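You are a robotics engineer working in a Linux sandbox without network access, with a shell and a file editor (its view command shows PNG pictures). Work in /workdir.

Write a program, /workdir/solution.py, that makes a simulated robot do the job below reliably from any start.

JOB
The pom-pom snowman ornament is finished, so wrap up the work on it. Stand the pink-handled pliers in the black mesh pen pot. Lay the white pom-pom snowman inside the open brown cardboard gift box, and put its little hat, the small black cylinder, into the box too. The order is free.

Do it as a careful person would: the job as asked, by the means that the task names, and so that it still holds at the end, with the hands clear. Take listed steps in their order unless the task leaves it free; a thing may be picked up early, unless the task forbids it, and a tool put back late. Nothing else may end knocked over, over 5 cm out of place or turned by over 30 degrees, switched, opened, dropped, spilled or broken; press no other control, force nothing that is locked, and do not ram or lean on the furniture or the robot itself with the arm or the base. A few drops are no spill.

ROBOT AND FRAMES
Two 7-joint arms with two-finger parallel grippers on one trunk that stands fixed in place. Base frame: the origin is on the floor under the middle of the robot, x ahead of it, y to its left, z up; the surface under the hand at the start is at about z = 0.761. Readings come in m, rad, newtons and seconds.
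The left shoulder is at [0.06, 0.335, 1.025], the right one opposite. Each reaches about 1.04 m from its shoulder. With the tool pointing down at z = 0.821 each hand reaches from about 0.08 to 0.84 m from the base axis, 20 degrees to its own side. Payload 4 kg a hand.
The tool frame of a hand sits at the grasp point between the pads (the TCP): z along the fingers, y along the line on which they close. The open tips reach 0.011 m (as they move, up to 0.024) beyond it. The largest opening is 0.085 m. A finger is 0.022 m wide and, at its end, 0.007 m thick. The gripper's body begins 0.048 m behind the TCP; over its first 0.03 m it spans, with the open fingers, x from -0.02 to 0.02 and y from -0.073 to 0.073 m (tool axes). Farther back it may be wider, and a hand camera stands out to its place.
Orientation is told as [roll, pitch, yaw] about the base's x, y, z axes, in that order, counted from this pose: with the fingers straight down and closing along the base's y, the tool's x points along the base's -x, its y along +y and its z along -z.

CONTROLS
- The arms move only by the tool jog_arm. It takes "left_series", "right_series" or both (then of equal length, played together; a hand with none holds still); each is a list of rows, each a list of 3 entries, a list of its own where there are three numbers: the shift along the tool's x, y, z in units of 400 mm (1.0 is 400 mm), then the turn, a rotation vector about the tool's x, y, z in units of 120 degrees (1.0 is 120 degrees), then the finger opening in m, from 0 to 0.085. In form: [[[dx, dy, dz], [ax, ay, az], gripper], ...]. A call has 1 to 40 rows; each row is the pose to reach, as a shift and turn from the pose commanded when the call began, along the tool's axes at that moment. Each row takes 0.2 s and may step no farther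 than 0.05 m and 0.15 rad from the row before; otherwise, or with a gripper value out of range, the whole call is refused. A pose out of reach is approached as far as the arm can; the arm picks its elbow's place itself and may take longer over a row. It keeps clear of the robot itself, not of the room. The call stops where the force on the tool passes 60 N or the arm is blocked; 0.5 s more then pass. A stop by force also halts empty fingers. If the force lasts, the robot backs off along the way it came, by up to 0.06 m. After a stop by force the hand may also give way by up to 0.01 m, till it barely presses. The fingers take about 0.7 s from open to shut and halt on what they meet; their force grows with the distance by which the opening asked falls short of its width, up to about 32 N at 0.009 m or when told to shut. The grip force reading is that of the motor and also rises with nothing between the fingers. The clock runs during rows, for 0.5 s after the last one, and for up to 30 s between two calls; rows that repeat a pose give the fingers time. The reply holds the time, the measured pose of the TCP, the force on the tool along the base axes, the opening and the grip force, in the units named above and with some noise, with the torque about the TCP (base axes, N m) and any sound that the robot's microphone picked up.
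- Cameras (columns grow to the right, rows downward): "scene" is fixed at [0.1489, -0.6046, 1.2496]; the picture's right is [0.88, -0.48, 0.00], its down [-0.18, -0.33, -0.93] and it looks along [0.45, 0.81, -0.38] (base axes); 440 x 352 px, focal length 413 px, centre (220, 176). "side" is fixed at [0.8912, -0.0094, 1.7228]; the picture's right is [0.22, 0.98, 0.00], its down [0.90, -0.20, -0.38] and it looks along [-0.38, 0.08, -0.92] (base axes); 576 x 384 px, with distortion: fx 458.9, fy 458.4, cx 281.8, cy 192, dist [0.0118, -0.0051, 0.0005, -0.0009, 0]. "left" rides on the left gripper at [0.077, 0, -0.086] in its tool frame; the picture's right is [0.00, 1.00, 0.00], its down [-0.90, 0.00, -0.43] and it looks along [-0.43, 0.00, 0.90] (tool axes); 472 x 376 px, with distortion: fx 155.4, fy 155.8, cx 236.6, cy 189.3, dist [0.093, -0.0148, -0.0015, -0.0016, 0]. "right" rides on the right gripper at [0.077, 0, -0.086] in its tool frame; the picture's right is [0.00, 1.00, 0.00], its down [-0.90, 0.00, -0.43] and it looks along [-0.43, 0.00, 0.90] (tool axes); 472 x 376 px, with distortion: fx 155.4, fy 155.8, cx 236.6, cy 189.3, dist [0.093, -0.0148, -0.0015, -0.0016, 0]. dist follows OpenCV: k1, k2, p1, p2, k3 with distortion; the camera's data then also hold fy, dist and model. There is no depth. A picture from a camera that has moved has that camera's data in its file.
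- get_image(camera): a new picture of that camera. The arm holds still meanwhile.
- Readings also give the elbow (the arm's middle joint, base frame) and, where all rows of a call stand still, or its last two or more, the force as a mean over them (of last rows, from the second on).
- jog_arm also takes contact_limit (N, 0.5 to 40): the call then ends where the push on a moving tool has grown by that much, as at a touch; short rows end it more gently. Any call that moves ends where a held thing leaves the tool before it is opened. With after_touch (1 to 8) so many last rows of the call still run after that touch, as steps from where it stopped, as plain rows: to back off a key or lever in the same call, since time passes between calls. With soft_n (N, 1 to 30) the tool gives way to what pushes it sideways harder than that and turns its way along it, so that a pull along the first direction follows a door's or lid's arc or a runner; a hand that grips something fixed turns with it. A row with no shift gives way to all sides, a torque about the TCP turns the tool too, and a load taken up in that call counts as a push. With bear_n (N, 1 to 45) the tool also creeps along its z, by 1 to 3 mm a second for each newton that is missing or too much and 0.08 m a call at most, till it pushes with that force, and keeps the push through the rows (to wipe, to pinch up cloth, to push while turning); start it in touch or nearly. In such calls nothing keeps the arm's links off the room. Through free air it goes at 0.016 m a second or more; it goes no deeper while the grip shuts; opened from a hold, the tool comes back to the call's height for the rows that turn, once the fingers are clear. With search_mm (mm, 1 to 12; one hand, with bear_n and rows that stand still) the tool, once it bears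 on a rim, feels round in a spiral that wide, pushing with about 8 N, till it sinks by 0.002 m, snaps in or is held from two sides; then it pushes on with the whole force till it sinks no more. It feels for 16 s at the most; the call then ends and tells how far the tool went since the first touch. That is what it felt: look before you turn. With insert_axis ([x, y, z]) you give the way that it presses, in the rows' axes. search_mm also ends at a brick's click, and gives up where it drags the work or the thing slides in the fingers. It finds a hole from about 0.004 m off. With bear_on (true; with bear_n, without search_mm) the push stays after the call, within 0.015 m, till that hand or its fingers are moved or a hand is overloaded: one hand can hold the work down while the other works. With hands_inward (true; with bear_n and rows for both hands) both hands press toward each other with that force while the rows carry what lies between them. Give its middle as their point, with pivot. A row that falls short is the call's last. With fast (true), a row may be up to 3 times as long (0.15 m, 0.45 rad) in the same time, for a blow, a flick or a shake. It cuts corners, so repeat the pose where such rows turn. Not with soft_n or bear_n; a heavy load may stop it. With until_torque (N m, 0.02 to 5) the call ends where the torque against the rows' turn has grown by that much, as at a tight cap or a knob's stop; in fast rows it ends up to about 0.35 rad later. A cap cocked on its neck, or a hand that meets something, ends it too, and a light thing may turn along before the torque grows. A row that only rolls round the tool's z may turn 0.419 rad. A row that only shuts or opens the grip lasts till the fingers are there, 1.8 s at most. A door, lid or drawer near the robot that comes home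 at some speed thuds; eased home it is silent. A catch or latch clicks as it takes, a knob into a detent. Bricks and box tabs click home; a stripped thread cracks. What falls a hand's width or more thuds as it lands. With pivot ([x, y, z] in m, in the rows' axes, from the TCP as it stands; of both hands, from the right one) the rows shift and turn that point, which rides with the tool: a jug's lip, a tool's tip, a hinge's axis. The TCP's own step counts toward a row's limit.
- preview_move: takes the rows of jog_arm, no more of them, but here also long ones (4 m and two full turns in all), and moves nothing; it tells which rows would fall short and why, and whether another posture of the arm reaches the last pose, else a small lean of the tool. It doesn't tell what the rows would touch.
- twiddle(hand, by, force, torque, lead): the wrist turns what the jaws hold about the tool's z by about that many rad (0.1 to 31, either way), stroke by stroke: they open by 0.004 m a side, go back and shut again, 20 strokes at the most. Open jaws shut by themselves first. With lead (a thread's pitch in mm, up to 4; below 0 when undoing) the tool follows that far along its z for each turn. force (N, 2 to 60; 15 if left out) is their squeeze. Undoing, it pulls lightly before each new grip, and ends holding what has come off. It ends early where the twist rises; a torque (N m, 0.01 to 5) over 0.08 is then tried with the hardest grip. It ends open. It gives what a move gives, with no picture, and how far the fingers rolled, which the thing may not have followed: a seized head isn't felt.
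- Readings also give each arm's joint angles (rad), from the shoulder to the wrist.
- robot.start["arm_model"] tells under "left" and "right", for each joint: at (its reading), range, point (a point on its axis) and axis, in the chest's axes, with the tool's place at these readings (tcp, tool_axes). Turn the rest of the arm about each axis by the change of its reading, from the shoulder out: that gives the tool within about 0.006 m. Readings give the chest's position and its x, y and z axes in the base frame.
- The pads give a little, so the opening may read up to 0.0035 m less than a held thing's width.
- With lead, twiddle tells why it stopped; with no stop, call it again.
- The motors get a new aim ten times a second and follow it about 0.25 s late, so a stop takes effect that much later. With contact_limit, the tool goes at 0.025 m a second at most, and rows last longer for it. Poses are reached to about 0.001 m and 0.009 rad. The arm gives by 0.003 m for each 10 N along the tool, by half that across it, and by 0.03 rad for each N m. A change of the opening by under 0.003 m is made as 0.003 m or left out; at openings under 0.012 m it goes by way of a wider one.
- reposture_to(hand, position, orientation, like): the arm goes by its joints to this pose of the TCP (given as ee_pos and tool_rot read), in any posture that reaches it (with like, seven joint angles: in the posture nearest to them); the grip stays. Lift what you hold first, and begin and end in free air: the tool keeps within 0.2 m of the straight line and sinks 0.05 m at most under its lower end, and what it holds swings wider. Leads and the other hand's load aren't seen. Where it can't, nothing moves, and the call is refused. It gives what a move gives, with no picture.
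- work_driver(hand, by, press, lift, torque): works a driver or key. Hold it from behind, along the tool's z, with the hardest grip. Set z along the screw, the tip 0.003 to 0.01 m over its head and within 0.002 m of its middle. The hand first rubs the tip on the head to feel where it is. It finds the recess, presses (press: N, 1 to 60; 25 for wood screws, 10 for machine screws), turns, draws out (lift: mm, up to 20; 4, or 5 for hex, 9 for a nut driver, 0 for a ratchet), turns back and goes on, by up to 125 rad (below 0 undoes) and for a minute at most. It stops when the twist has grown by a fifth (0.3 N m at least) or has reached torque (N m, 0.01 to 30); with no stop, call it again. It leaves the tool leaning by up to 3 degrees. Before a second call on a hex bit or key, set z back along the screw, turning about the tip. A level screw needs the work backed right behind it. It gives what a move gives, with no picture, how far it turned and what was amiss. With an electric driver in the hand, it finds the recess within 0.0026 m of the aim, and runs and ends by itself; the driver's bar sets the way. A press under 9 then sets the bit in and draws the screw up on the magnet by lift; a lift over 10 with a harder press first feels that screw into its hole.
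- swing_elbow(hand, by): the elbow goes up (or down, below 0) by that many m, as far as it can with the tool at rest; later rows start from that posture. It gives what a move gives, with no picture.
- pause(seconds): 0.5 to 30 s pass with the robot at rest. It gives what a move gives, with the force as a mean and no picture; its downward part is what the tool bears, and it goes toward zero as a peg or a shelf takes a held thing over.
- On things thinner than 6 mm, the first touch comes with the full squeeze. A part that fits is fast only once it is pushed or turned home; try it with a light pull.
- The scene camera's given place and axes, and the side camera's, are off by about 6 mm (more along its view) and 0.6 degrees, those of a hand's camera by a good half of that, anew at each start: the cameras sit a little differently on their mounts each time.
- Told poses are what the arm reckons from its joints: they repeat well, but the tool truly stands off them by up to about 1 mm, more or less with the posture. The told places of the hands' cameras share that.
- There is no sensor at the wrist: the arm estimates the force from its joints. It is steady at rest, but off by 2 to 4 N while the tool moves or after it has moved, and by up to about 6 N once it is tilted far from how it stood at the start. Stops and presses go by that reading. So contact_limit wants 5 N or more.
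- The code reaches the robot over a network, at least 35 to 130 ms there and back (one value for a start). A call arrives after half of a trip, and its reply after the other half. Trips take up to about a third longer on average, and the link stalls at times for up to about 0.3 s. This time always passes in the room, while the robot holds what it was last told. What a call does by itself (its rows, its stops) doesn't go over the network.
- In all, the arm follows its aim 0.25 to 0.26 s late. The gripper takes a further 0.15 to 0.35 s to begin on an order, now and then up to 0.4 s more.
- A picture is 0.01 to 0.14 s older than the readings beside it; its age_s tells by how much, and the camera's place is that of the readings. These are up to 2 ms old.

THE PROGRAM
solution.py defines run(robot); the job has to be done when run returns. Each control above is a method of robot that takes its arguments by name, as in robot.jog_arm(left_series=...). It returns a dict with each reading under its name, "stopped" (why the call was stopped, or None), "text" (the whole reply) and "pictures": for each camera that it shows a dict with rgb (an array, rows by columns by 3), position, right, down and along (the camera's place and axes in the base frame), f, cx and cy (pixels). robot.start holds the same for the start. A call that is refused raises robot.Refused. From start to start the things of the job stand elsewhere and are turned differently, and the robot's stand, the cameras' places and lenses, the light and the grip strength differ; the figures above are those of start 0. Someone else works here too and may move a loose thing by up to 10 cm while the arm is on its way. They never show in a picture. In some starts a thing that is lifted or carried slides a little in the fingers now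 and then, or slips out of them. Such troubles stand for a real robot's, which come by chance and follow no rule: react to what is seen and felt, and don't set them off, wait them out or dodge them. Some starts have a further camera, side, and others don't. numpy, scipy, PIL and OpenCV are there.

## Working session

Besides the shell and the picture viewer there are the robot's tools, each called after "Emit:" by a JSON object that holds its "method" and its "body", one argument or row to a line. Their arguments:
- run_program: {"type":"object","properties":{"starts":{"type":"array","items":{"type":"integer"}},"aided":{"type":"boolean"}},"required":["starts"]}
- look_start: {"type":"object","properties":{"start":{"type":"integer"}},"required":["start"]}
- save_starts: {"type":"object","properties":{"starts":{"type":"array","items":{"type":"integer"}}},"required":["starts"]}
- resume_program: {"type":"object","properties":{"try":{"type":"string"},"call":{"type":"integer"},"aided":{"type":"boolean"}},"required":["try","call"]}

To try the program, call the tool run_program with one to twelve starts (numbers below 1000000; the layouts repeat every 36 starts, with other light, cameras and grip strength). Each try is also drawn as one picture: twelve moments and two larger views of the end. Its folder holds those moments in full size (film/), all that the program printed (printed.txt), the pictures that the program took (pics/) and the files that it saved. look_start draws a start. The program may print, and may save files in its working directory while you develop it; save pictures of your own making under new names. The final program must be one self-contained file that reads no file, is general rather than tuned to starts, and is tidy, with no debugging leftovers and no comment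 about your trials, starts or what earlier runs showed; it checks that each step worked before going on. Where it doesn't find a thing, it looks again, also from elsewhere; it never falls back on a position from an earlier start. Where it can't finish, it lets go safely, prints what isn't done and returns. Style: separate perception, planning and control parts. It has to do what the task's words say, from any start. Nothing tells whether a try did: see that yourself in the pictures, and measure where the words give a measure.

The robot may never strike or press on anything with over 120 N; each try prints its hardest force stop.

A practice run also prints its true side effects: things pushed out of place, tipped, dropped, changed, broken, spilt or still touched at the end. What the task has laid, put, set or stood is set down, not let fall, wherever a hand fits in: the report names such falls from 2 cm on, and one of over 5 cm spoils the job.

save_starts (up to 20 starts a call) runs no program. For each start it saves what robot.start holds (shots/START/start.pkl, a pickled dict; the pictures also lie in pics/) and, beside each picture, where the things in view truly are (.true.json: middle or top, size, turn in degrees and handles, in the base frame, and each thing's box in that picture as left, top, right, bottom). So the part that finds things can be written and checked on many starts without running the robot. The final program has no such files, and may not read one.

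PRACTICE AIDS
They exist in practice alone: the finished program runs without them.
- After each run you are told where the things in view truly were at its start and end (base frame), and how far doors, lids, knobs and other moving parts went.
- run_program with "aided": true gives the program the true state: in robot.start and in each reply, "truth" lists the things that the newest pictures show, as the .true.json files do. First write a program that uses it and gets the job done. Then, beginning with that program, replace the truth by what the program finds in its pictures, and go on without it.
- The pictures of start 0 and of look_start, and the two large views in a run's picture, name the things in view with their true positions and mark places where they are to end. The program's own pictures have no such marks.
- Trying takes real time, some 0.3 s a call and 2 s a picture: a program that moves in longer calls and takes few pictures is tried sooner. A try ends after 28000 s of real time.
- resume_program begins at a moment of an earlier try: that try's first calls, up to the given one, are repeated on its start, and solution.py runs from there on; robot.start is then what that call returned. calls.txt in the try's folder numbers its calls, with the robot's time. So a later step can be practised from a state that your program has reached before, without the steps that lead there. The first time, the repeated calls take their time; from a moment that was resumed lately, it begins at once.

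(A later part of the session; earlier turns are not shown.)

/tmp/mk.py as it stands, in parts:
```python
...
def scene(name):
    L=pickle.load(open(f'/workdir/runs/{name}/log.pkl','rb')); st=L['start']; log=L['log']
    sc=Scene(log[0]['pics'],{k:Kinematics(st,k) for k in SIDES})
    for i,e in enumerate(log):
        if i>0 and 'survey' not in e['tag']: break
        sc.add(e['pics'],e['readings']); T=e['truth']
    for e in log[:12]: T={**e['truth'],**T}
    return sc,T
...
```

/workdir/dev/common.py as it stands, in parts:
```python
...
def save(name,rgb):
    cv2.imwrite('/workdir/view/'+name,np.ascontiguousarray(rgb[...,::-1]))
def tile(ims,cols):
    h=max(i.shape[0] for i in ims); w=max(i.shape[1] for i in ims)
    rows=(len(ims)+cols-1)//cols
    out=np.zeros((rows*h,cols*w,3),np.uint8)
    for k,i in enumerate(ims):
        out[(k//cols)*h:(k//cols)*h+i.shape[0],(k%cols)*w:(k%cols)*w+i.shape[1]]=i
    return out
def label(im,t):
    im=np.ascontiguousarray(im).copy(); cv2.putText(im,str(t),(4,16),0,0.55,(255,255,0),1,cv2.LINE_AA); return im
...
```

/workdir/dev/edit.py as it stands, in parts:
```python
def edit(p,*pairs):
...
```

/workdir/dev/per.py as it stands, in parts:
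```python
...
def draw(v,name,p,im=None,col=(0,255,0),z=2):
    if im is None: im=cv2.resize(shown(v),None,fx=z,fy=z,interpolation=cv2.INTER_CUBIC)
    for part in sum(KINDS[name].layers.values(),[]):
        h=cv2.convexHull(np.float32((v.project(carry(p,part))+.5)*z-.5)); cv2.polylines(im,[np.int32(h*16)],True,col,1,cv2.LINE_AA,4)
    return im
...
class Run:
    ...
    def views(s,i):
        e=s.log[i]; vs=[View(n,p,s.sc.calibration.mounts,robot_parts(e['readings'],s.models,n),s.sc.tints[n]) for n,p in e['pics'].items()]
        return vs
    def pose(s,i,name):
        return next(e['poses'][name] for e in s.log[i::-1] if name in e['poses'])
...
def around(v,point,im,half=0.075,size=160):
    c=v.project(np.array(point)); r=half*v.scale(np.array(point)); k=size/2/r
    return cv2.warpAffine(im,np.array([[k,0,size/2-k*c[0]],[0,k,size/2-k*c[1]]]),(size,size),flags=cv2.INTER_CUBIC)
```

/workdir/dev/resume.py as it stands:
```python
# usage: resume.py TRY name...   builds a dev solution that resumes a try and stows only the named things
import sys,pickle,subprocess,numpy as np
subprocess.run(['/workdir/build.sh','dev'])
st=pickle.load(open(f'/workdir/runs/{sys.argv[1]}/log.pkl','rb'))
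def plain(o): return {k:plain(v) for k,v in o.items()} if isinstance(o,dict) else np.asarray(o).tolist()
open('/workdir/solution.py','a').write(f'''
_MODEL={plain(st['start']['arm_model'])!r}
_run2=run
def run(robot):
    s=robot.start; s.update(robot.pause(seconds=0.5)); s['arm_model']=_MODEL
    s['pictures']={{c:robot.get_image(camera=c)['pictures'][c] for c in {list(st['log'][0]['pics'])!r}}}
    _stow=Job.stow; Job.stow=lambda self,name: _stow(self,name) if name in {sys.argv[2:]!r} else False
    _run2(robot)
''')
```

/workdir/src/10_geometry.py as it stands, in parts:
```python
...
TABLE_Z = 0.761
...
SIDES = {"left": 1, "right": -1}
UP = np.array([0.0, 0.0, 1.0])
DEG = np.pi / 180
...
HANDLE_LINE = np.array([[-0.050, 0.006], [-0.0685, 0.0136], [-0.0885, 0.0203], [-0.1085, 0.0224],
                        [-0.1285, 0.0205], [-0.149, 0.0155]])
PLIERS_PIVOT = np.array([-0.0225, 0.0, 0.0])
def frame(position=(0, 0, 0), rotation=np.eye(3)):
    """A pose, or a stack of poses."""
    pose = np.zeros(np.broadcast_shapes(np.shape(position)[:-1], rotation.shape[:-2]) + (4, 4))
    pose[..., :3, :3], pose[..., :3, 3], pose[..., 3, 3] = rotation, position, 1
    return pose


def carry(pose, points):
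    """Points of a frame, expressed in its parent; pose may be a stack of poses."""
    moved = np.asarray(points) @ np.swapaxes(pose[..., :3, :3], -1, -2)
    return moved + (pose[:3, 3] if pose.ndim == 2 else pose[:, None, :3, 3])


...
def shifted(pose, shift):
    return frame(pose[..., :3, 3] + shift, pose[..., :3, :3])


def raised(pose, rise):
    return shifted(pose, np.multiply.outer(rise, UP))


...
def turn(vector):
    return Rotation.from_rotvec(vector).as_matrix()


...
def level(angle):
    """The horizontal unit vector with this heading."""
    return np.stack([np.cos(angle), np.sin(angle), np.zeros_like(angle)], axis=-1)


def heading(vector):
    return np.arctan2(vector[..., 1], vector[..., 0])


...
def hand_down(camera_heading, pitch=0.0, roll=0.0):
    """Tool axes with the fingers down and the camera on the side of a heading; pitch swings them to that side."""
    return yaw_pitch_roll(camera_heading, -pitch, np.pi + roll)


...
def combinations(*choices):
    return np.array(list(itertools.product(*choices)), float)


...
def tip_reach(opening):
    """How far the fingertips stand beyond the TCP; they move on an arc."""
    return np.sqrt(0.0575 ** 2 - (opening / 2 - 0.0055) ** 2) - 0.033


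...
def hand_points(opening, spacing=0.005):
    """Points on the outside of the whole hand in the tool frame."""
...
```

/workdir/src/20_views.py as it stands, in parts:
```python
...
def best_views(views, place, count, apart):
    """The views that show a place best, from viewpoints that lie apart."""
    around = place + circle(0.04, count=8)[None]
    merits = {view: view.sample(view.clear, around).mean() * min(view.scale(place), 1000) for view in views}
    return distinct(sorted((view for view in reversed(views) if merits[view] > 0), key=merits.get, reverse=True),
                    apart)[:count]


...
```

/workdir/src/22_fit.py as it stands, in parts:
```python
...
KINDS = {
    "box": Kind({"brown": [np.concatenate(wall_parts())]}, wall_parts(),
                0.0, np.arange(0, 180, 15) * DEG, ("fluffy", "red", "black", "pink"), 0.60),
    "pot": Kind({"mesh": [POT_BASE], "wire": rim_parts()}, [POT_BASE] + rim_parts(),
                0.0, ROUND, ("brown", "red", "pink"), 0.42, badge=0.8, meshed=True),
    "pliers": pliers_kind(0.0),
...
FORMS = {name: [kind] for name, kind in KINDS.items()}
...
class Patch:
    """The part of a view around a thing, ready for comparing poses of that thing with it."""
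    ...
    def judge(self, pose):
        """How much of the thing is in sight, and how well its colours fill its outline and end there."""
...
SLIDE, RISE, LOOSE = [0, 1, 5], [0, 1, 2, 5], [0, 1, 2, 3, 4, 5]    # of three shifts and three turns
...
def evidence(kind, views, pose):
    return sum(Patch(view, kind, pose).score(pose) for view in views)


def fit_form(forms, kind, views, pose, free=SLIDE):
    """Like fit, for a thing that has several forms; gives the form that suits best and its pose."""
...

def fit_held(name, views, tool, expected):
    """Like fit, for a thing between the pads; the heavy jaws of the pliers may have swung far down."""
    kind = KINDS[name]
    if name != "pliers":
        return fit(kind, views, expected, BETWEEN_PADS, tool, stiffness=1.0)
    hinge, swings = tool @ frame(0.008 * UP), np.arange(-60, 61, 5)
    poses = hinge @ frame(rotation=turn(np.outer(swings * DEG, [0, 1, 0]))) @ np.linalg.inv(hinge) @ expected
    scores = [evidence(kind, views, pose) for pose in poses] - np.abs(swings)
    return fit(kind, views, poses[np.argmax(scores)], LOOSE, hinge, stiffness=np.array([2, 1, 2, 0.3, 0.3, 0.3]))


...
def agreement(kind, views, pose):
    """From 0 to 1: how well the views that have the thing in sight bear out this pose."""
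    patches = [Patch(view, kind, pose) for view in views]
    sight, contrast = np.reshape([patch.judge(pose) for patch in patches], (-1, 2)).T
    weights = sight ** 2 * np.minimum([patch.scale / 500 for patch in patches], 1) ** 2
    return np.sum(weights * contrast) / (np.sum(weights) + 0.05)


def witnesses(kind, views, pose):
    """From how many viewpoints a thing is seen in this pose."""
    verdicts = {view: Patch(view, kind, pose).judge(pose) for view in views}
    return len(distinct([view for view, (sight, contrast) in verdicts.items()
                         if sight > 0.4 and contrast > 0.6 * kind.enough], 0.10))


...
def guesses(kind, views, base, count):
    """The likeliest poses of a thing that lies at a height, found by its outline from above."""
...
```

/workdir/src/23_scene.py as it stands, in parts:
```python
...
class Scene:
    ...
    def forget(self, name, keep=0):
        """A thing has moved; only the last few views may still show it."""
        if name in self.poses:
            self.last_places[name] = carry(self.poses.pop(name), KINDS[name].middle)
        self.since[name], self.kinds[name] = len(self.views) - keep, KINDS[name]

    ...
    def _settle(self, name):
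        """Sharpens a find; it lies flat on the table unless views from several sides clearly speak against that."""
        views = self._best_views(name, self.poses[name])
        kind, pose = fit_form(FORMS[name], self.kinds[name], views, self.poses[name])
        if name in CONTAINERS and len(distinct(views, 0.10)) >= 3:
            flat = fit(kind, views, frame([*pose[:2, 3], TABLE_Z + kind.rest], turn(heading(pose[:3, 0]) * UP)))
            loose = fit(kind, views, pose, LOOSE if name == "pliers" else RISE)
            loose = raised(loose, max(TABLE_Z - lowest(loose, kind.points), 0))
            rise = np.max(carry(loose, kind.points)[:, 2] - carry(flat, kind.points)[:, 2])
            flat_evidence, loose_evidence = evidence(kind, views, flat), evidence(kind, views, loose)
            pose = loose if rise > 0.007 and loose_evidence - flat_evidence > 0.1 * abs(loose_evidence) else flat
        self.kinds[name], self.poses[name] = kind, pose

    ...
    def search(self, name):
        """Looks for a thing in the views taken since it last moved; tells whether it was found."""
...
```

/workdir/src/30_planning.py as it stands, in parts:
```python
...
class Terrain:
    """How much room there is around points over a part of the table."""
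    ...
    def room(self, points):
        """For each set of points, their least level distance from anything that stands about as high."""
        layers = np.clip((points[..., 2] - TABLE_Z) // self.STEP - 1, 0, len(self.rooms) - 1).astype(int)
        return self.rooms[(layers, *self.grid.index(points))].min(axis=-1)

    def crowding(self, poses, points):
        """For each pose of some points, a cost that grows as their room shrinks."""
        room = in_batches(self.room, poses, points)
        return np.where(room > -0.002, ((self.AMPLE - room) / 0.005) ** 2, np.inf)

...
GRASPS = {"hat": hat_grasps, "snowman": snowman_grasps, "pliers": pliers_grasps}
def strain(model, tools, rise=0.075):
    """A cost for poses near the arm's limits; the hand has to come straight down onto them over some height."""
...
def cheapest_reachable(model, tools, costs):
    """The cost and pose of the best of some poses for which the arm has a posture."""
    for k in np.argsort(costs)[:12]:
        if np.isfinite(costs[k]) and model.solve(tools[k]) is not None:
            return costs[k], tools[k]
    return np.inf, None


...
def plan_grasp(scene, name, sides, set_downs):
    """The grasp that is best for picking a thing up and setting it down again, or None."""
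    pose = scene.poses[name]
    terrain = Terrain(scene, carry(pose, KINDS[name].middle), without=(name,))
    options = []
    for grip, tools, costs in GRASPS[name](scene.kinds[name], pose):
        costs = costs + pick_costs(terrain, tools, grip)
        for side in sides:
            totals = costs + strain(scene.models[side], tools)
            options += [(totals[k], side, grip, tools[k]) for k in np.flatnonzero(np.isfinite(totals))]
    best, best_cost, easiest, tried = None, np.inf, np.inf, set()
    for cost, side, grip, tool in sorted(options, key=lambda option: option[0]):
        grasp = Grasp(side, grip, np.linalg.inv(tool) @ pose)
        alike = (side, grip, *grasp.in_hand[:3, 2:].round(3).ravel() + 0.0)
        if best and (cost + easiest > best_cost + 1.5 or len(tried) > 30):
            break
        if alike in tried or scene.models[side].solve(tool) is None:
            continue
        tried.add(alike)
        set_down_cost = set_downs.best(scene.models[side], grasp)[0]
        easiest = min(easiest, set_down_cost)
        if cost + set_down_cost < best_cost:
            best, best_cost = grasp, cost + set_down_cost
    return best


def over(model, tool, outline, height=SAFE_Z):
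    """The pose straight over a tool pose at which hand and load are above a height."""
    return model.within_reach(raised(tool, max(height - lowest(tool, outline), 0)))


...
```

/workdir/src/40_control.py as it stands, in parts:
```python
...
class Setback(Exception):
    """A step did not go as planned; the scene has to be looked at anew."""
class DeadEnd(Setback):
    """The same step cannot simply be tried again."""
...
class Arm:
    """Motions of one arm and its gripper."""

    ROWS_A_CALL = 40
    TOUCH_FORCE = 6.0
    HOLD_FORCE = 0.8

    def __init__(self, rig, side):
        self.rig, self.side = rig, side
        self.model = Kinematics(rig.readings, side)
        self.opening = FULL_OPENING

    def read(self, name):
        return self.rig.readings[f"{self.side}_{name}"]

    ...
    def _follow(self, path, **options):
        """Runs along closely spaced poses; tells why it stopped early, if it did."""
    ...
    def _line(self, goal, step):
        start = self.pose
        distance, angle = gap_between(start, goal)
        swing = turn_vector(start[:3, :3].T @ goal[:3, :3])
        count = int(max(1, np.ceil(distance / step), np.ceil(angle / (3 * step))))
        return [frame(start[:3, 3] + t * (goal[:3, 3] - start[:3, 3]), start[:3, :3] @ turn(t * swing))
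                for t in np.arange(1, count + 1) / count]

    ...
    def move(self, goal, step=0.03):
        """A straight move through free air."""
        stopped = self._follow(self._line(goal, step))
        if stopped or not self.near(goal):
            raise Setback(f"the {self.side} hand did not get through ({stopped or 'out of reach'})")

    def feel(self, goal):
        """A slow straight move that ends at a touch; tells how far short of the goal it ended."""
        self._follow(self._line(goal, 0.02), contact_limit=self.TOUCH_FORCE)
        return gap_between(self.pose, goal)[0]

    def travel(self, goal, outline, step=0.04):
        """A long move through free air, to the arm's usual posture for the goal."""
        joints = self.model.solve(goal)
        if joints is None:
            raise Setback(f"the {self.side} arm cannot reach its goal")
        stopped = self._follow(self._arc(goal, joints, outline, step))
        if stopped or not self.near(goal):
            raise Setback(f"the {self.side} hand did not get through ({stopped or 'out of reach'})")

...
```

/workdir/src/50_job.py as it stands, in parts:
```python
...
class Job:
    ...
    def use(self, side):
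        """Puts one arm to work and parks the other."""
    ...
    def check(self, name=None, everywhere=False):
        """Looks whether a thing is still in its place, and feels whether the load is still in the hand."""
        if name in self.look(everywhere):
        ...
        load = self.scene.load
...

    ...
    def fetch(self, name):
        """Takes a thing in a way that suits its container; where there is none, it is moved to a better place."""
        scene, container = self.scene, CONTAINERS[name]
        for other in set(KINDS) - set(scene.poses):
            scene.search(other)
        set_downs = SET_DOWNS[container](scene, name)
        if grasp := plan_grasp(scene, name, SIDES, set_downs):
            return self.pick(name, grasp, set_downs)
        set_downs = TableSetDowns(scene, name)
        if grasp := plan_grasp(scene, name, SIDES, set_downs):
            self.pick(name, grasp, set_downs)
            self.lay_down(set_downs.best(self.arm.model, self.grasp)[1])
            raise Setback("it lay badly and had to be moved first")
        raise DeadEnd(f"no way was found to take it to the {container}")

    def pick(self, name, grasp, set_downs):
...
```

```bash
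cd /workdir && grep -n -E "pliers|plan|stopped|look (2[6-9]|3[0-9]|4[0-9])" runs/021_start177/calls.log | cut -c1-170 | head -70; cat > /tmp/v.py <<'E'
import sys; sys.path.insert(0,'/workdir/dev')
exec(open('/workdir/dev/per.py').read())
R=Run('021_start177')
ims=[]
for i in (2,3,4,26,27,28,29,30):
    for v in R.views(i):
        if v.name in SIDES or i in(2,4):
            p=R.pose(max(i,6),'pliers')
            im=draw(v,'pliers',p,z=1)
            a=around(v,[0.84,-0.065,0.766],v.rgb,half=0.11,size=240)
            ims.append(label(a,f'{i} {v.name}'))
save('a.png',tile(ims[:15],5))
E
python /tmp/v.py
```

```text
15:      search pliers 12 views ([812, -100, 766], 'tilt', 0, 'agree 0.64', '') true [852, -51, 769]
18:      plan hat ('right', 48, 'tilt', 16) 2.1s
21:      plan hat ('right', 48, 'tilt', 16) 2.4s
47:      plan snowman ('right', 66, 'tilt', 0) 6.8s
50:      plan snowman ('right', 66, 'tilt', 0) 6.4s
74:   look 26 ['right', 'scene', 'side'] 
76:      plan pliers None 4.2s
77:      plan pliers ('right', 70, 'tilt', 21) 0.8s
79:   look 27 ['right'] 
80:      plan pliers ('right', 70, 'tilt', 21) 0.8s
82:   look 28 ['right'] 
84:   look 29 ['right'] 
87:   look 30 ['right'] 
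89:149 pick/rise r 7  [834, -76, 858] [0, 21, -137] q [0.4, 1.3, 0.8, 0.4, -1.0, 1.3, 0.7] F [0, 2, 1] w 0.0356 0.1 stopped in row 5 (right hand): the held thing left the
92:   look 31 ['right', 'scene', 'side'] 
93:      search pliers 3 views ([810, -104, 766], 'tilt', 0, 'agree 0.59', '') true [849, -53, 769]
94:      plan pliers None 4.3s
95:      plan pliers ('right', 70, 'tilt', 28) 0.8s
97:   look 32 ['right'] 
98:      plan pliers ('right', 70, 'tilt', 21) 0.8s
100:   look 33 ['right'] 
102:   look 34 ['right'] 
105:   look 35 ['right'] 
108:   look 36 ['right'] load pliers seen True merit 0.63 slid 0 d[0, 0, 0] [0, 0, 0]
114:   look 37 ['right', 'scene', 'side'] 
115:      search pliers 3 views ([660, -9, 766], 'tilt', 0, 'agree 0.79', '') true [651, -12, 766]
116:      plan pliers ('right', 70, 'tilt', 0) 1.2s
119:   look 38 ['right'] 
120:      plan pliers ('right', 70, 'tilt', 0) 1.4s
122:   look 39 ['right'] 
124:   look 40 ['right'] 
127:   look 41 ['right'] 
130:   look 42 ['right'] load pliers seen True merit 0.78 slid 0 d[0, 0, 0] [0, 0, 0]
132:   look 43 ['right', 'scene', 'side'] load pliers seen True merit 0.78 slid 0 d[0, 0, 0] [0, 0, 0]
134:   look 44 ['right', 'scene', 'side'] load pliers seen True merit 0.80 slid 5 d[-1, 1, 12] [-3, 5, -1]
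137:   look 45 ['right', 'scene', 'side'] load pliers seen True merit 0.79 slid 0 d[0, 0, 0] [0, 0, 0]
140:   look 46 ['right', 'scene', 'side'] load pliers seen True merit 0.81 slid 0 d[0, 0, 0] [0, 0, 0]
143:   look 47 ['right', 'scene', 'side'] load pliers seen True merit 0.80 slid 0 d[0, 0, 0] [0, 0, 0]
145:   look 48 ['right', 'scene', 'side'] load pliers seen True merit 0.79 slid 0 d[0, 0, 0] [0, 0, 0]
147:   look 49 ['right'] load pliers seen True merit 0.80 slid 0 d[0, 0, 0] [0, 0, 0]
150:   look 50 ['right', 'scene', 'side'] load pliers seen True merit 0.80 slid 0 d[0, 0, 0] [0, 0, 0]
152:   look 51 ['right', 'scene', 'side'] load pliers seen True merit 0.80 slid 0 d[0, 0, 0] [0, 0, 0]
156:      search pliers 3 views ([1003, -129, 838], 'tilt', 120, 'agree 0.73', 'stowed') true [1011, -134, 842]
```

View /workdir/view/a.png

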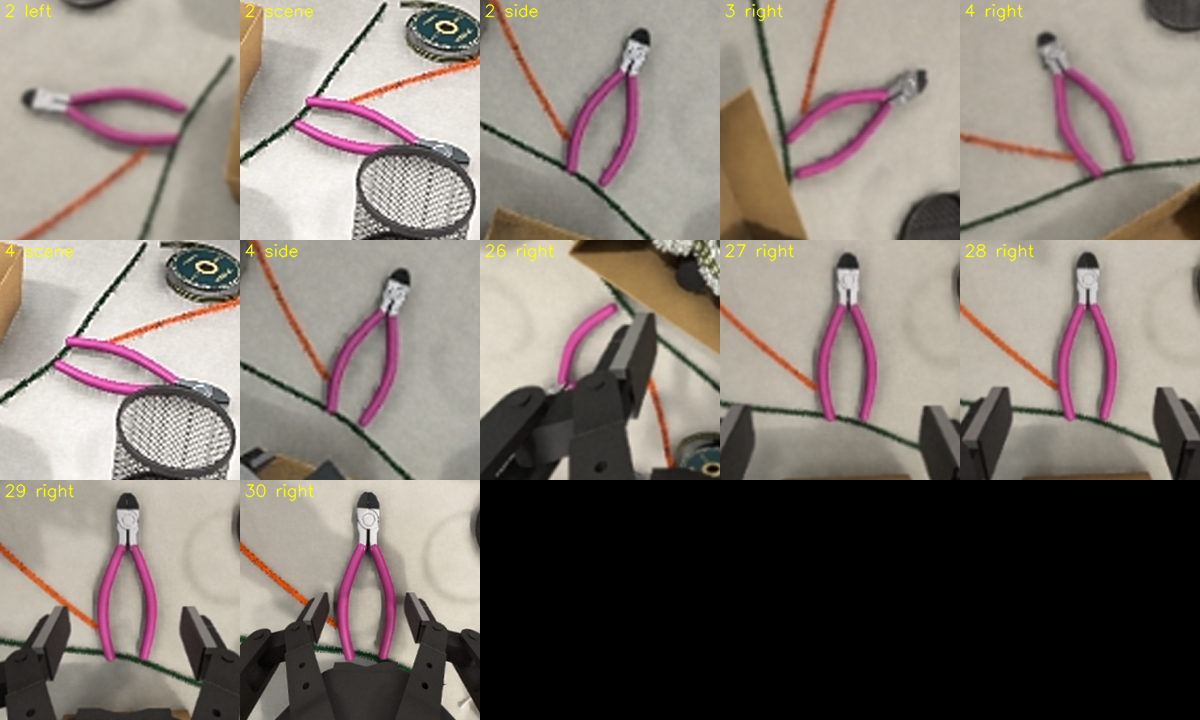

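```bash
cd /workdir && cat > /tmp/v.py <<'E'
import sys; sys.path.insert(0,'/workdir/dev')
exec(open('/workdir/dev/per.py').read())
R=Run('021_start177',5)
sc=R.sc; sc.search('box'); sc.search('pot')
views=sc.views
print(len(views))
form=KINDS['pliers']
ims=[]
for guess in guesses(form, views, TABLE_Z, 5):
    near = best_views(views, carry(guess, form.middle), 10, 0.04)
    a=agreement(form,near,guess)
    kind,pose=fit_form(FORMS['pliers'],form,near,guess,SLIDE)
    print(carry(guess,form.middle)*1e3,round(heading(guess[:3,0])/DEG),'%.2f'%a,'->',carry(pose,form.middle)*1e3,round(heading(pose[:3,0])/DEG),kind.spread/DEG,'%.2f'%agreement(kind,near,pose),evidence(kind,near,pose),witnesses(kind,near,pose),np.linalg.norm(carry(pose,form.middle)-sc.poses['box'][:3,3]))
    if a>0.3:
        for v in near[:5]: ims.append(label(around(v,[0.84,-0.065,0.766],draw(v,'pliers',pose,z=1),half=0.11,size=240),v.name+' %.2f %.2f'%Patch(v,kind,pose).judge(pose)))
save('a.png',tile(ims[:15],5))
E
python /tmp/v.py
```

```text
12
[861. -59. 766.] 40 0.64 -> [859.6 -56.3 766. ] 42 0.0 0.64 746.142 7 0.17707909537348254
[ 810. -101.  766.] -140 0.64 -> [812.  -99.7 766. ] -138 0.0 0.64 285.93542 7 0.11272587006469986
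[837. -68. 766.] -170 0.22 -> [813.7 -97.7 766. ] -138 0.0 0.62 265.36508 7 0.1153571139664243
[894. -53. 766.] 20 0.18 -> [859.5 -56.7 766. ] 42 0.0 0.64 745.57513 7 0.17673247178509513
[828. -74. 766.] 70 0.17 -> [860.  -55.8 766. ] 42 0.0 0.64 745.2978 7 0.17773232927111696
```

View /workdir/view/a.png

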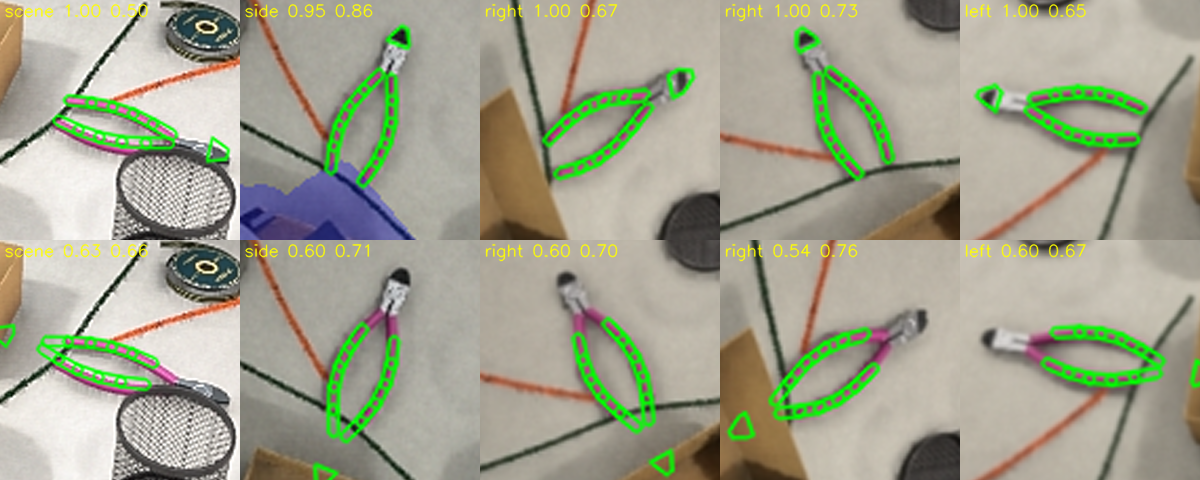

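```bash
cd /workdir && cat dev/edit.py && cat > /tmp/e.py <<'E'
import sys; sys.path.insert(0,'/workdir/dev')
from edit import edit
edit('src/22_fit.py',
('''def fit_held(name''','''def right_way_round(kind, views, pose):
    """Form and pose of the pliers; their handles look much the same when they are turned end for end."""
    turned = pose @ frame([2 * HANDLE_LINE[3, 0], 0, 0], turn(np.pi * UP))
    finds = (kind, pose), fit_form(FORMS["pliers"], KINDS["pliers"], views, turned)
    return max(finds, key=lambda find: evidence(find[0], views, find[1]))


def fit_held(name'''))
edit('src/23_scene.py',
('''        kind, pose = fit_form(FORMS[name], self.kinds[name], views, self.poses[name])
''','''        kind, pose = fit_form(FORMS[name], self.kinds[name], views, self.poses[name])
        if name == "pliers":
            kind, pose = right_way_round(kind, views, pose)
'''))
edit('src/30_planning.py',
('''    options = []
    for grip, tools, costs in GRASPS''','''    if scene.kinds[name].spread and terrain.room(carry(pose, KINDS[name].points)) < -0.006:
        return None     # shutting the pliers would clamp what stands between their handles
    options = []
    for grip, tools, costs in GRASPS'''),
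('''def over(model, tool''','''def plan_drag(scene):
    """Side, tool pose and shift for drawing the pliers along the table, jaws first, by pressing on their joint."""
    pose, points = scene.poses["pliers"], scene.kinds["pliers"].points[::4]
    joint = carry(pose, PLIERS_PIVOT) + KINDS["pliers"].rest * UP
    terrain = Terrain(scene, joint, without=("pliers",), reach=0.30)
    yaw, pitch = combinations(np.arange(0, 360, 30), np.arange(-30, 31, 15)).T * DEG
    tools, hand = frame(joint, hand_down(yaw, pitch)) @ frame(-tip_reach(0.0) * UP), hand_points(0.0, 0.012)
    options = []
    for side, veer in itertools.product(SIDES, np.arange(-60, 61, 20) * DEG):
        model, shift = scene.models[side], 0.09 * level(heading(pose[:3, 0]) + veer)
        costs = (pitch / (25 * DEG)) ** 2 + (veer / (30 * DEG)) ** 2
        costs += terrain.crowding(shifted(pose, shift[None]), points)
        for poses in (tools, shifted(tools, shift / 2), shifted(tools, shift)):
            costs += strain(model, poses) + terrain.crowding(poses, hand)
        options.append((*cheapest_reachable(model, tools, costs), side, shift))
    _, tool, side, shift = min(options, key=lambda option: option[0])
    return None if tool is None else (side, tool, shift)


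def over(model, tool'''))
edit('src/40_control.py',
('''    HOLD_FORCE = 0.8
''','''    DRAG_FORCE = 10.0
    HOLD_FORCE = 0.8
'''),
('''    def travel(self, goal, outline''','''    def drag(self, shift):
        """A slow straight move with the fingertips bearing on what is under them."""
        self._follow(self._line(shifted(self.pose, shift), 0.008), bear_n=self.DRAG_FORCE)

    def travel(self, goal, outline'''))
edit('src/50_job.py',
('''        raise DeadEnd(f"no way was found to take it to the {container}")
''','''        if name == "pliers" and (drag := plan_drag(scene)):
            self.draw_clear(*drag)
            raise Setback("they lay badly and had to be drawn clear first")
        raise DeadEnd(f"no way was found to take it to the {container}")

    def draw_clear(self, side, tool, shift):
        self.use(side)
        self.arm.opening = 0.0
        self.travel(self.over(tool))
        self.check("pliers")
        self.arm.move(raised(tool, 0.03), step=0.02)
        if self.arm.feel(raised(tool, -0.004)) > 0.012:
            raise Setback("the hand met something on its way down to the pliers")
        self.arm.drag(shift)
        self.scene.forget("pliers")
'''))
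E
python /tmp/e.py && sed -n 105,125p runs/020_start131/calls.txt | cut -c1-150; python dev/resume.py 020_start131 pliers
```

```text
def edit(p,*pairs):
    p='/workdir/'+p; s=open(p).read()
    for a,b in pairs:
        if isinstance(a,tuple):
            i=s.index(a[0]); j=s.index(a[1],i) if a[1] else len(s); s=s[:i]+b+s[j:]
        else:
            assert a in s,(p,a); s=s.replace(a,b)
    open(p,'w').write(s)
105 160.2 s get_image
106 163.9 s jog_arm
107 164.0 s get_image
108 164.0 s get_image
109 164.1 s get_image
110 165.8 s jog_arm
111 167.8 s jog_arm
112 167.9 s get_image
113 167.9 s get_image
114 168.0 s get_image
115 171.4 s get_image
116 171.5 s get_image
117 171.6 s get_image
118 177.1 s jog_arm
119 177.2 s get_image
120 179.1 s jog_arm
121 179.2 s get_image
122 180.5 s jog_arm
123 180.6 s get_image
124 181.5 s jog_arm
125 184.3 s jog_arm
1947 solution.py
```

Emit:
{"method": "resume_program", "body": {
  "try": "020_start131",
  "call": 117,
  "aided": true
}}

```text
start 131: the program ran to its end; ended at 440 s after 142 calls; force stops 0; side effects: none; picture: runs/022_start131/film.png
truly, at the start (base frame, m): cutting pliers middle [0.279, 0.403, 0.766], turned 94.0 degrees; pen pot middle [0.609, 0.599, 0.81], turned 82.0 degrees; pom-pom snowman middle [0.485, 0.222, 0.784]; gift box top [0.517, 0.333, 0.765], turned 175.0 degrees; toy hat crown middle [0.405, 0.307, 0.772], turned 45.0 degrees; gift box middle [0.518, 0.333, 0.796], turned 175.0 degrees; pom-pom maker middle [0.419, 0.65, 0.771], turned -15.0 degrees; grey second winding arch middle [0.413, 0.637, 0.769], turned to 0.0 degrees (shut 0.0, open 120.0); pipe cleaner middle [0.429, 0.555, 0.763]; grey first winding arch middle [0.424, 0.662, 0.769], turned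 to -0.0 degrees (shut 0.0, open 120.0); glue gun middle [0.506, 0.142, 0.81], turned 48.0 degrees; ribbon spool middle [0.364, 0.55, 0.767], turned -24.0 degrees; pom-pom maker middle [0.442, 0.697, 0.771], turned -70.0 degrees; glue gun trigger middle [0.497, 0.131, 0.791], turned to -0.0 degrees (shut 0.0, open 16.0); brown second winding arch middle [0.426, 0.693, 0.769], turned to -0.0 degrees (shut 0.0, open 120.0); checked ribbon middle [0.357, 0.547, 0.766], its own corners [[0.348, 0.573, 0.763], [0.325, 0.495, 0.761], [0.326, 0.495, 0.77], [0.348, 0.573, 0.772]], 36% lying open
truly, at the end (base frame, m): cutting pliers middle [0.613, 0.588, 0.844], turned -122.0 degrees; pen pot middle [0.592, 0.579, 0.81], turned 71.0 degrees; pom-pom snowman middle [0.508, 0.336, 0.79]; gift box top [0.518, 0.332, 0.765], turned 176.0 degrees; toy hat crown middle [0.521, 0.305, 0.776], turned 120.0 degrees; gift box middle [0.518, 0.332, 0.796], turned 176.0 degrees; pliers handle middle [0.597, 0.602, 0.842], turned to 0.0 degrees (shut 0.0, open 38.0); pipe cleaner middle [0.476, 0.45, 0.763]; pipe cleaner middle [0.429, 0.555, 0.763]; ribbon spool middle [0.364, 0.55, 0.767], turned -24.0 degrees; grey second winding arch middle [0.413, 0.637, 0.769], turned to 0.0 degrees (shut 0.0, open 120.0); pom-pom maker middle [0.419, 0.65, 0.771], turned -15.0 degrees; checked ribbon middle [0.357, 0.547, 0.766], its own corners [[0.348, 0.573, 0.763], [0.325, 0.495, 0.761], [0.326, 0.495, 0.77], [0.348, 0.573, 0.772]], 36% lying open; grey first winding arch middle [0.424, 0.662, 0.769], turned to -0.0 degrees (shut 0.0, open 120.0); brown first winding arch middle [0.458, 0.7, 0.769], turned to 0.0 degrees (shut 0.0, open 120.0); pom-pom maker middle [0.442, 0.697, 0.771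], turned -70.0 degrees
truly, parts that move: grey second winding arch turns from 0 (shut) to 120 (open) degrees: 0 at the start, 0 to 0 on the way, 0 at the end; grey first winding arch turns from 0 (shut) to 120 (open) degrees: -0 at the start, -0 to -0 on the way, -0 at the end; glue gun trigger turns from 0 (shut) to 16 (open) degrees: -0 at the start, -0 to -0 on the way, -0 at the end; brown second winding arch turns from 0 (shut) to 120 (open) degrees: -0 at the start, -0 to -0 on the way, -0 at the end; brown first winding arch turns from 0 (shut) to 120 (open) degrees: 0 at the start, 0 to 0 on the way, 0 at the end; pliers handle turns from 0 (shut) to 38 (open) degrees: -0 at the start, -0 to 34.4 on the way, 0 at the end; clothes peg leg turns from 0 (shut) to 13 (open) degrees: -0 at the start, -0 to -0 on the way, -0 at the end
Setback with the pliers: they lay badly and had to be drawn clear first.
Setback with the pliers: it lay badly and had to be moved first.
Setback with the pliers: the left hand did not get through (stopped in row 5 (left hand): the held thing left the tool; the commanded pose is now the measured one).
Setback with the pliers: the left hand did not get through (stopped in row 12 (left hand): the held thing left the tool; the commanded pose is now the measured one).
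Setback with the pliers: they lay badly and had to be drawn clear first.
Setback with the pliers: the left hand did not get through (out of reach).
Not done: the hat into the box.
Not done: the snowman into the box.
Done: the pliers into the pot.
t 440 looks 40 cpu 120 mem 266
```

```bash
cd /workdir && cat runs/022_start131/calls.log | sed -E 's/q \[[^]]*\] //; s/, /,/g' | cut -c1-150
```

```text
   look 0 ['scene','right','left','side'] 
      search box 4 views ([529,340,796],'tilt',0,'agree 0.84','') true [518,332,796]
175 survey/use r 1  [380,-200,1340] [0,35,-157] F [0,2,2] w 0.0853 0.0  
179 survey l 19  [560,475,1050] [-11,10,90] F [-1,0,0] w 0.0853 0.0  
   look 1 ['left'] 
      UNCONFIRMED box sight 0.72 agree 0.77 shift 16
      search box 1 views ([516,330,796],'tilt',0,'agree 0.77','') true [518,332,796]
183 survey l 14  [719,343,1020] [0,35,-179] F [-1,-2,0] w 0.0853 0.0  
   look 2 ['left','scene','side'] 
      UNCONFIRMED box sight 0.91 agree 0.79 shift 15
      search box 3 views ([536,340,796],'tilt',0,'agree 0.79','') true [518,332,796]
188 survey/use l 13  [381,480,1338] [0,35,-156] F [-2,-2,0] w 0.0853 0.1  
193 survey r 19  [463,1,1050] [11,11,-34] F [1,1,3] w 0.0853 0.2  
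   look 3 ['right'] 
      UNCONFIRMED box sight 0.89 agree 0.81 shift 19
      search box 1 views ([517,335,796],'tilt',0,'agree 0.82','') true [518,332,796]
197 survey r 14  [443,208,1020] [0,35,-125] F [2,1,1] w 0.0853 0.1  
   look 4 ['right','scene','side'] 
      search box 4 views ([519,334,796],'tilt',0,'agree 0.86','') true [518,332,796]
      search pot 12 views ([588,586,810],'tilt',0,'agree 0.62','') true [590,588,810]
      search pliers 12 views ([615,603,766],'tilt',0,'agree 0.50','spread',32,'') true [630,582,766]
      search snowman 12 views ([505,334,791],'tilt',0,'agree 0.77','stowed') true [508,336,790]
      search hat 12 views ([443,696,772],'tilt',0,'agree 0.57','') true [521,305,776]
      plan pliers None 0.4s
      plan pliers None 0.4s
212 use r 14  [378,-201,1338] [0,35,-157] F [0,2,0] w 0.0853 0.1  
216  l 14  [656,630,910] [0,15,-150] F [-2,-2,-1] w 0.0 22.7  
   look 5 ['left'] 
218  l 5  [655,627,824] [0,15,-150] F [-1,-1,1] w 0.0 22.0  
220  l 2 G [657,628,796] [0,15,-150] F [-1,-1,2] w 0.0 21.8 stopped in row 2 (left hand): the force on the tool changed by as much as was asked; the c
223  l 12  [735,674,795] [0,15,-150] F [-4,-3,7] w 0.0 21.4  
225 recover/rise l 6  [735,674,902] [0,15,-150] F [-1,-2,0] w 0.0 22.2  
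   look 6 ['left','scene','side'] 
      search pliers 3 views ([691,650,766],'tilt',0,'agree 0.79','spread',32,'') true [705,627,766]
      plan pliers None 0.5s
      plan pliers ('left',54,'tilt',14) 0.6s
233 pick l 2  [722,670,943] [0,14,-147] F [0,-1,0] w 0.054 0.0  
   look 7 ['left'] 
      plan pliers ('left',54,'tilt',14) 0.6s
236 pick l 1  [724,666,908] [0,14,-150] F [-1,-2,2] w 0.0545 0.0  
   look 8 ['left'] 
237 pick l 4  [721,666,842] [0,14,-150] F [-1,-1,0] w 0.0545 0.0  
   look 9 ['left'] 
239 pick l 1  [723,665,841] [0,14,-150] F [0,-1,-1] w 0.0545 0.2  
241 pick l 3 G [722,666,786] [0,14,-150] F [0,-1,1] w 0.0545 0.0  
   look 10 ['left'] 
243 pick l 1  [722,666,787] [0,14,-150] F [1,0,2] w 0.02 30.5  
245 pick/rise l 7  [722,665,906] [0,14,-150] F [-2,-1,-3] w 0.02 30.8  
   look 11 ['left'] load pliers seen False merit 0.03 slid 0 d[0,0,0] [0,0,0]
248 lay_down l 9  [663,692,908] [0,14,150] F [-1,-2,-1] w 0.02 30.8  
249 lay_down l 4  [664,693,838] [0,14,150] F [-1,-2,0] w 0.02 30.9  
252 lay_down l 3 G [663,691,789] [0,14,150] F [-1,0,3] w 0.02 30.7  
253 lay_down/let_go l 1  [663,691,788] [0,14,150] F [-2,-2,0] w 0.054 0.0  
255 lay_down/rise l 6  [664,691,904] [0,14,150] F [-1,-1,0] w 0.054 0.1  
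   look 12 ['left','scene','side'] 
      search pliers 3 views ([631,710,766],'tilt',0,'agree 0.59','') true [625,703,766]
      plan pliers ('left',70,'tilt',0) 1.3s
267 pick l 25  [602,727,934] [0,-1,-43] F [-1,-1,0] w 0.07 0.0  
268 pick l 2  [597,729,938] [0,0,-30] F [1,-1,1] w 0.07 0.1  
   look 13 ['left'] 
      plan pliers ('left',70,'tilt',0) 1.4s
271 pick l 2  [598,728,898] [0,0,-30] F [1,-2,1] w 0.07 0.0  
   look 14 ['left'] 
273 pick l 3  [598,729,840] [0,0,-30] F [-1,-2,1] w 0.07 0.1  
   look 15 ['left'] 
274 pick l 1  [599,728,835] [0,0,-30] F [-1,-1,2] w 0.07 0.0  
276 pick l 3 G [598,727,780] [0,0,-30] F [-1,0,2] w 0.07 0.1  
   look 16 ['left'] 
278 pick l 1  [598,728,781] [0,0,-30] F [-1,-1,2] w 0.054 30.7  
280 pick/rise l 7  [598,727,860] [0,0,-30] F [0,0,0] w 0.036 0.0 stopped in row 5 (left hand): the held thing left the tool; the commanded pose is now
281 recover l 1  [598,726,860] [0,0,-30] F [0,1,0] w 0.0181 0.0  
282 recover/rise l 3  [598,727,906] [0,0,-30] F [-1,1,0] w 0.0181 0.1  
   look 17 ['left','scene','side'] 
      search pliers 3 views ([626,710,766],'tilt',0,'agree 0.57','') true [621,704,766]
      plan pliers ('left',70,'tilt',0) 1.4s
289 pick l 1  [593,729,938] [0,0,-30] F [1,-1,1] w 0.0704 0.0  
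   look 18 ['left'] 
      plan pliers ('left',70,'tilt',0) 1.3s
292 pick l 2  [594,728,897] [0,0,-30] F [-1,0,1] w 0.0704 0.1  
   look 19 ['left'] 
293 pick l 3  [594,730,840] [0,0,-30] F [0,0,1] w 0.0704 0.0  
   look 20 ['left'] 
294 pick l 1  [594,729,834] [0,0,-30] F [0,-1,1] w 0.0704 0.0  
297 pick l 3 G [594,728,781] [0,0,-30] F [0,-1,0] w 0.0704 0.1  
   look 21 ['left'] 
299 pick l 1  [594,728,781] [0,0,-30] F [0,-2,1] w 0.054 31.0  
301 pick/rise l 7  [594,728,904] [0,0,-30] F [-1,-1,-2] w 0.054 30.6  
   look 22 ['left'] load pliers seen True merit 0.79 slid 0 d[0,0,0] [0,0,0]
307 place l 24  [465,587,977] [0,40,-180] F [-2,-2,-2] w 0.054 31.0  
   look 23 ['left','scene','side'] load pliers seen True merit 0.77 slid 0 d[0,0,0] [0,0,0]
311 place l 13  [580,639,997] [-35,78,154] F [-5,-4,-1] w 0.0364 0.1 stopped in row 12 (left hand): the held thing left the tool; the commanded pose i
312 recover l 1  [580,638,998] [-35,78,154] F [-6,-4,-1] w 0.0183 0.0  
   look 24 ['left','scene','side'] 
      search pliers 3 views NOT FOUND true [585,665,792]
332 locate l 14  [511,598,999] [0,0,-150] F [0,1,1] w 0.0183 0.1  
   look 25 ['left','scene','side'] 
      UNCONFIRMED pot sight 1.00 agree 0.69 shift 9
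      search pot 3 views ([592,579,810],'tilt',0,'agree 0.71','') true [592,579,810]
      search pliers 6 views NOT FOUND true [585,665,792]
353 locate l 14  [498,776,1000] [0,0,120] F [-1,-1,0] w 0.0183 0.0  
   look 26 ['left','scene','side'] 
      search pliers 9 views ([587,665,787],'tilt',106,'agree 0.59','') true [585,665,792]
      plan pliers None 0.7s
      plan pliers None 0.8s
383  l 9  [554,707,904] [0,0,-180] F [0,0,1] w 0.0 25.0  
   look 27 ['left'] 
384  l 4  [555,707,833] [0,0,180] F [-1,-2,1] w 0.0 25.4  
386  l 2 G [555,707,809] [0,0,-180] F [-1,0,2] w 0.0 25.2 stopped in row 2 (left hand): the force on the tool changed by as much as was asked; the com
390  l 12  [503,776,806] [0,0,-180] F [5,-5,9] w 0.0 25.0  
391 recover/rise l 5  [500,777,899] [0,0,-180] F [0,-2,1] w 0.0 25.6  
392 recover/rise l 1  [500,777,904] [0,0,-180] F [-1,-1,0] w 0.0 25.2  
   look 28 ['left','scene','side'] 
      search pliers 3 views ([518,712,766],'tilt',0,'agree 0.70','') true [512,706,766]
      plan pliers ('left',70,'tilt',7) 1.3s
401 pick l 9  [542,677,939] [0,7,123] F [0,1,-1] w 0.0704 0.0  
   look 29 ['left'] 
      plan pliers ('left',70,'tilt',7) 1.4s
404 pick l 2  [542,676,898] [0,7,123] F [-1,-1,1] w 0.07 0.1  
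   look 30 ['left'] 
406 pick l 3  [540,677,841] [0,7,123] F [-1,-2,1] w 0.07 0.1  
   look 31 ['left'] 
407 pick l 1  [542,677,837] [0,7,124] F [-1,-1,1] w 0.0704 0.0  
410 pick l 3 G [540,677,781] [0,7,123] F [-1,-1,3] w 0.07 0.0  
   look 32 ['left'] 
411 pick l 1  [541,678,782] [0,7,123] F [0,-2,2] w 0.054 30.4  
413 pick/rise l 7  [541,677,905] [0,7,123] F [-1,-1,-2] w 0.054 30.9  
   look 33 ['left'] load pliers seen True merit 0.80 slid 0 d[0,0,0] [0,0,0]
419 place l 19  [519,492,970] [0,40,-130] F [-1,-1,-2] w 0.054 30.7  
   look 34 ['left','scene','side'] load pliers seen True merit 0.79 slid 0 d[0,0,0] [0,0,0]
425 place l 17  [596,586,1002] [3,86,-127] F [-3,-3,-4] w 0.054 30.6  
   look 35 ['left','scene','side'] load pliers seen True merit 0.73 slid 0 d[0,0,0] [0,0,0]
426 place l 1  [596,584,991] [-3,86,-133] F [-5,-4,-3] w 0.054 31.0  
   look 36 ['left'] load pliers seen True merit 0.71 slid 0 d[0,0,0] [0,0,0]
428 place l 1  [597,584,989] [-3,86,-134] F [-4,-4,-3] w 0.054 31.1  
430 place l 2 G [596,585,954] [3,86,-127] F [-4,-5,-2] w 0.054 31.0  
   look 37 ['left','scene','side'] load pliers seen True merit 0.74 slid 0 d[0,0,0] [0,0,0]
434 place l 4 G [596,584,887] [4,86,-126] F [-4,-4,2] w 0.054 31.0  
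   look 38 ['left','scene','side'] load pliers seen True merit 0.75 slid 0 d[0,0,0] [0,0,0]
437 place/let_go l 1  [596,584,887] [4,86,-126] F [-3,-4,0] w 0.072 0.1  
439 place l 7  [532,507,894] [4,86,-126] F [-3,-4,-2] w 0.072 0.1  
440 place/rise l 2  [532,507,917] [4,86,-126] F [-4,-4,-3] w 0.072 0.0  
   look 39 ['left','scene','side'] 
      search pliers 3 views ([603,591,840],'tilt',98,'agree 0.83','stowed') true [613,588,844]
```

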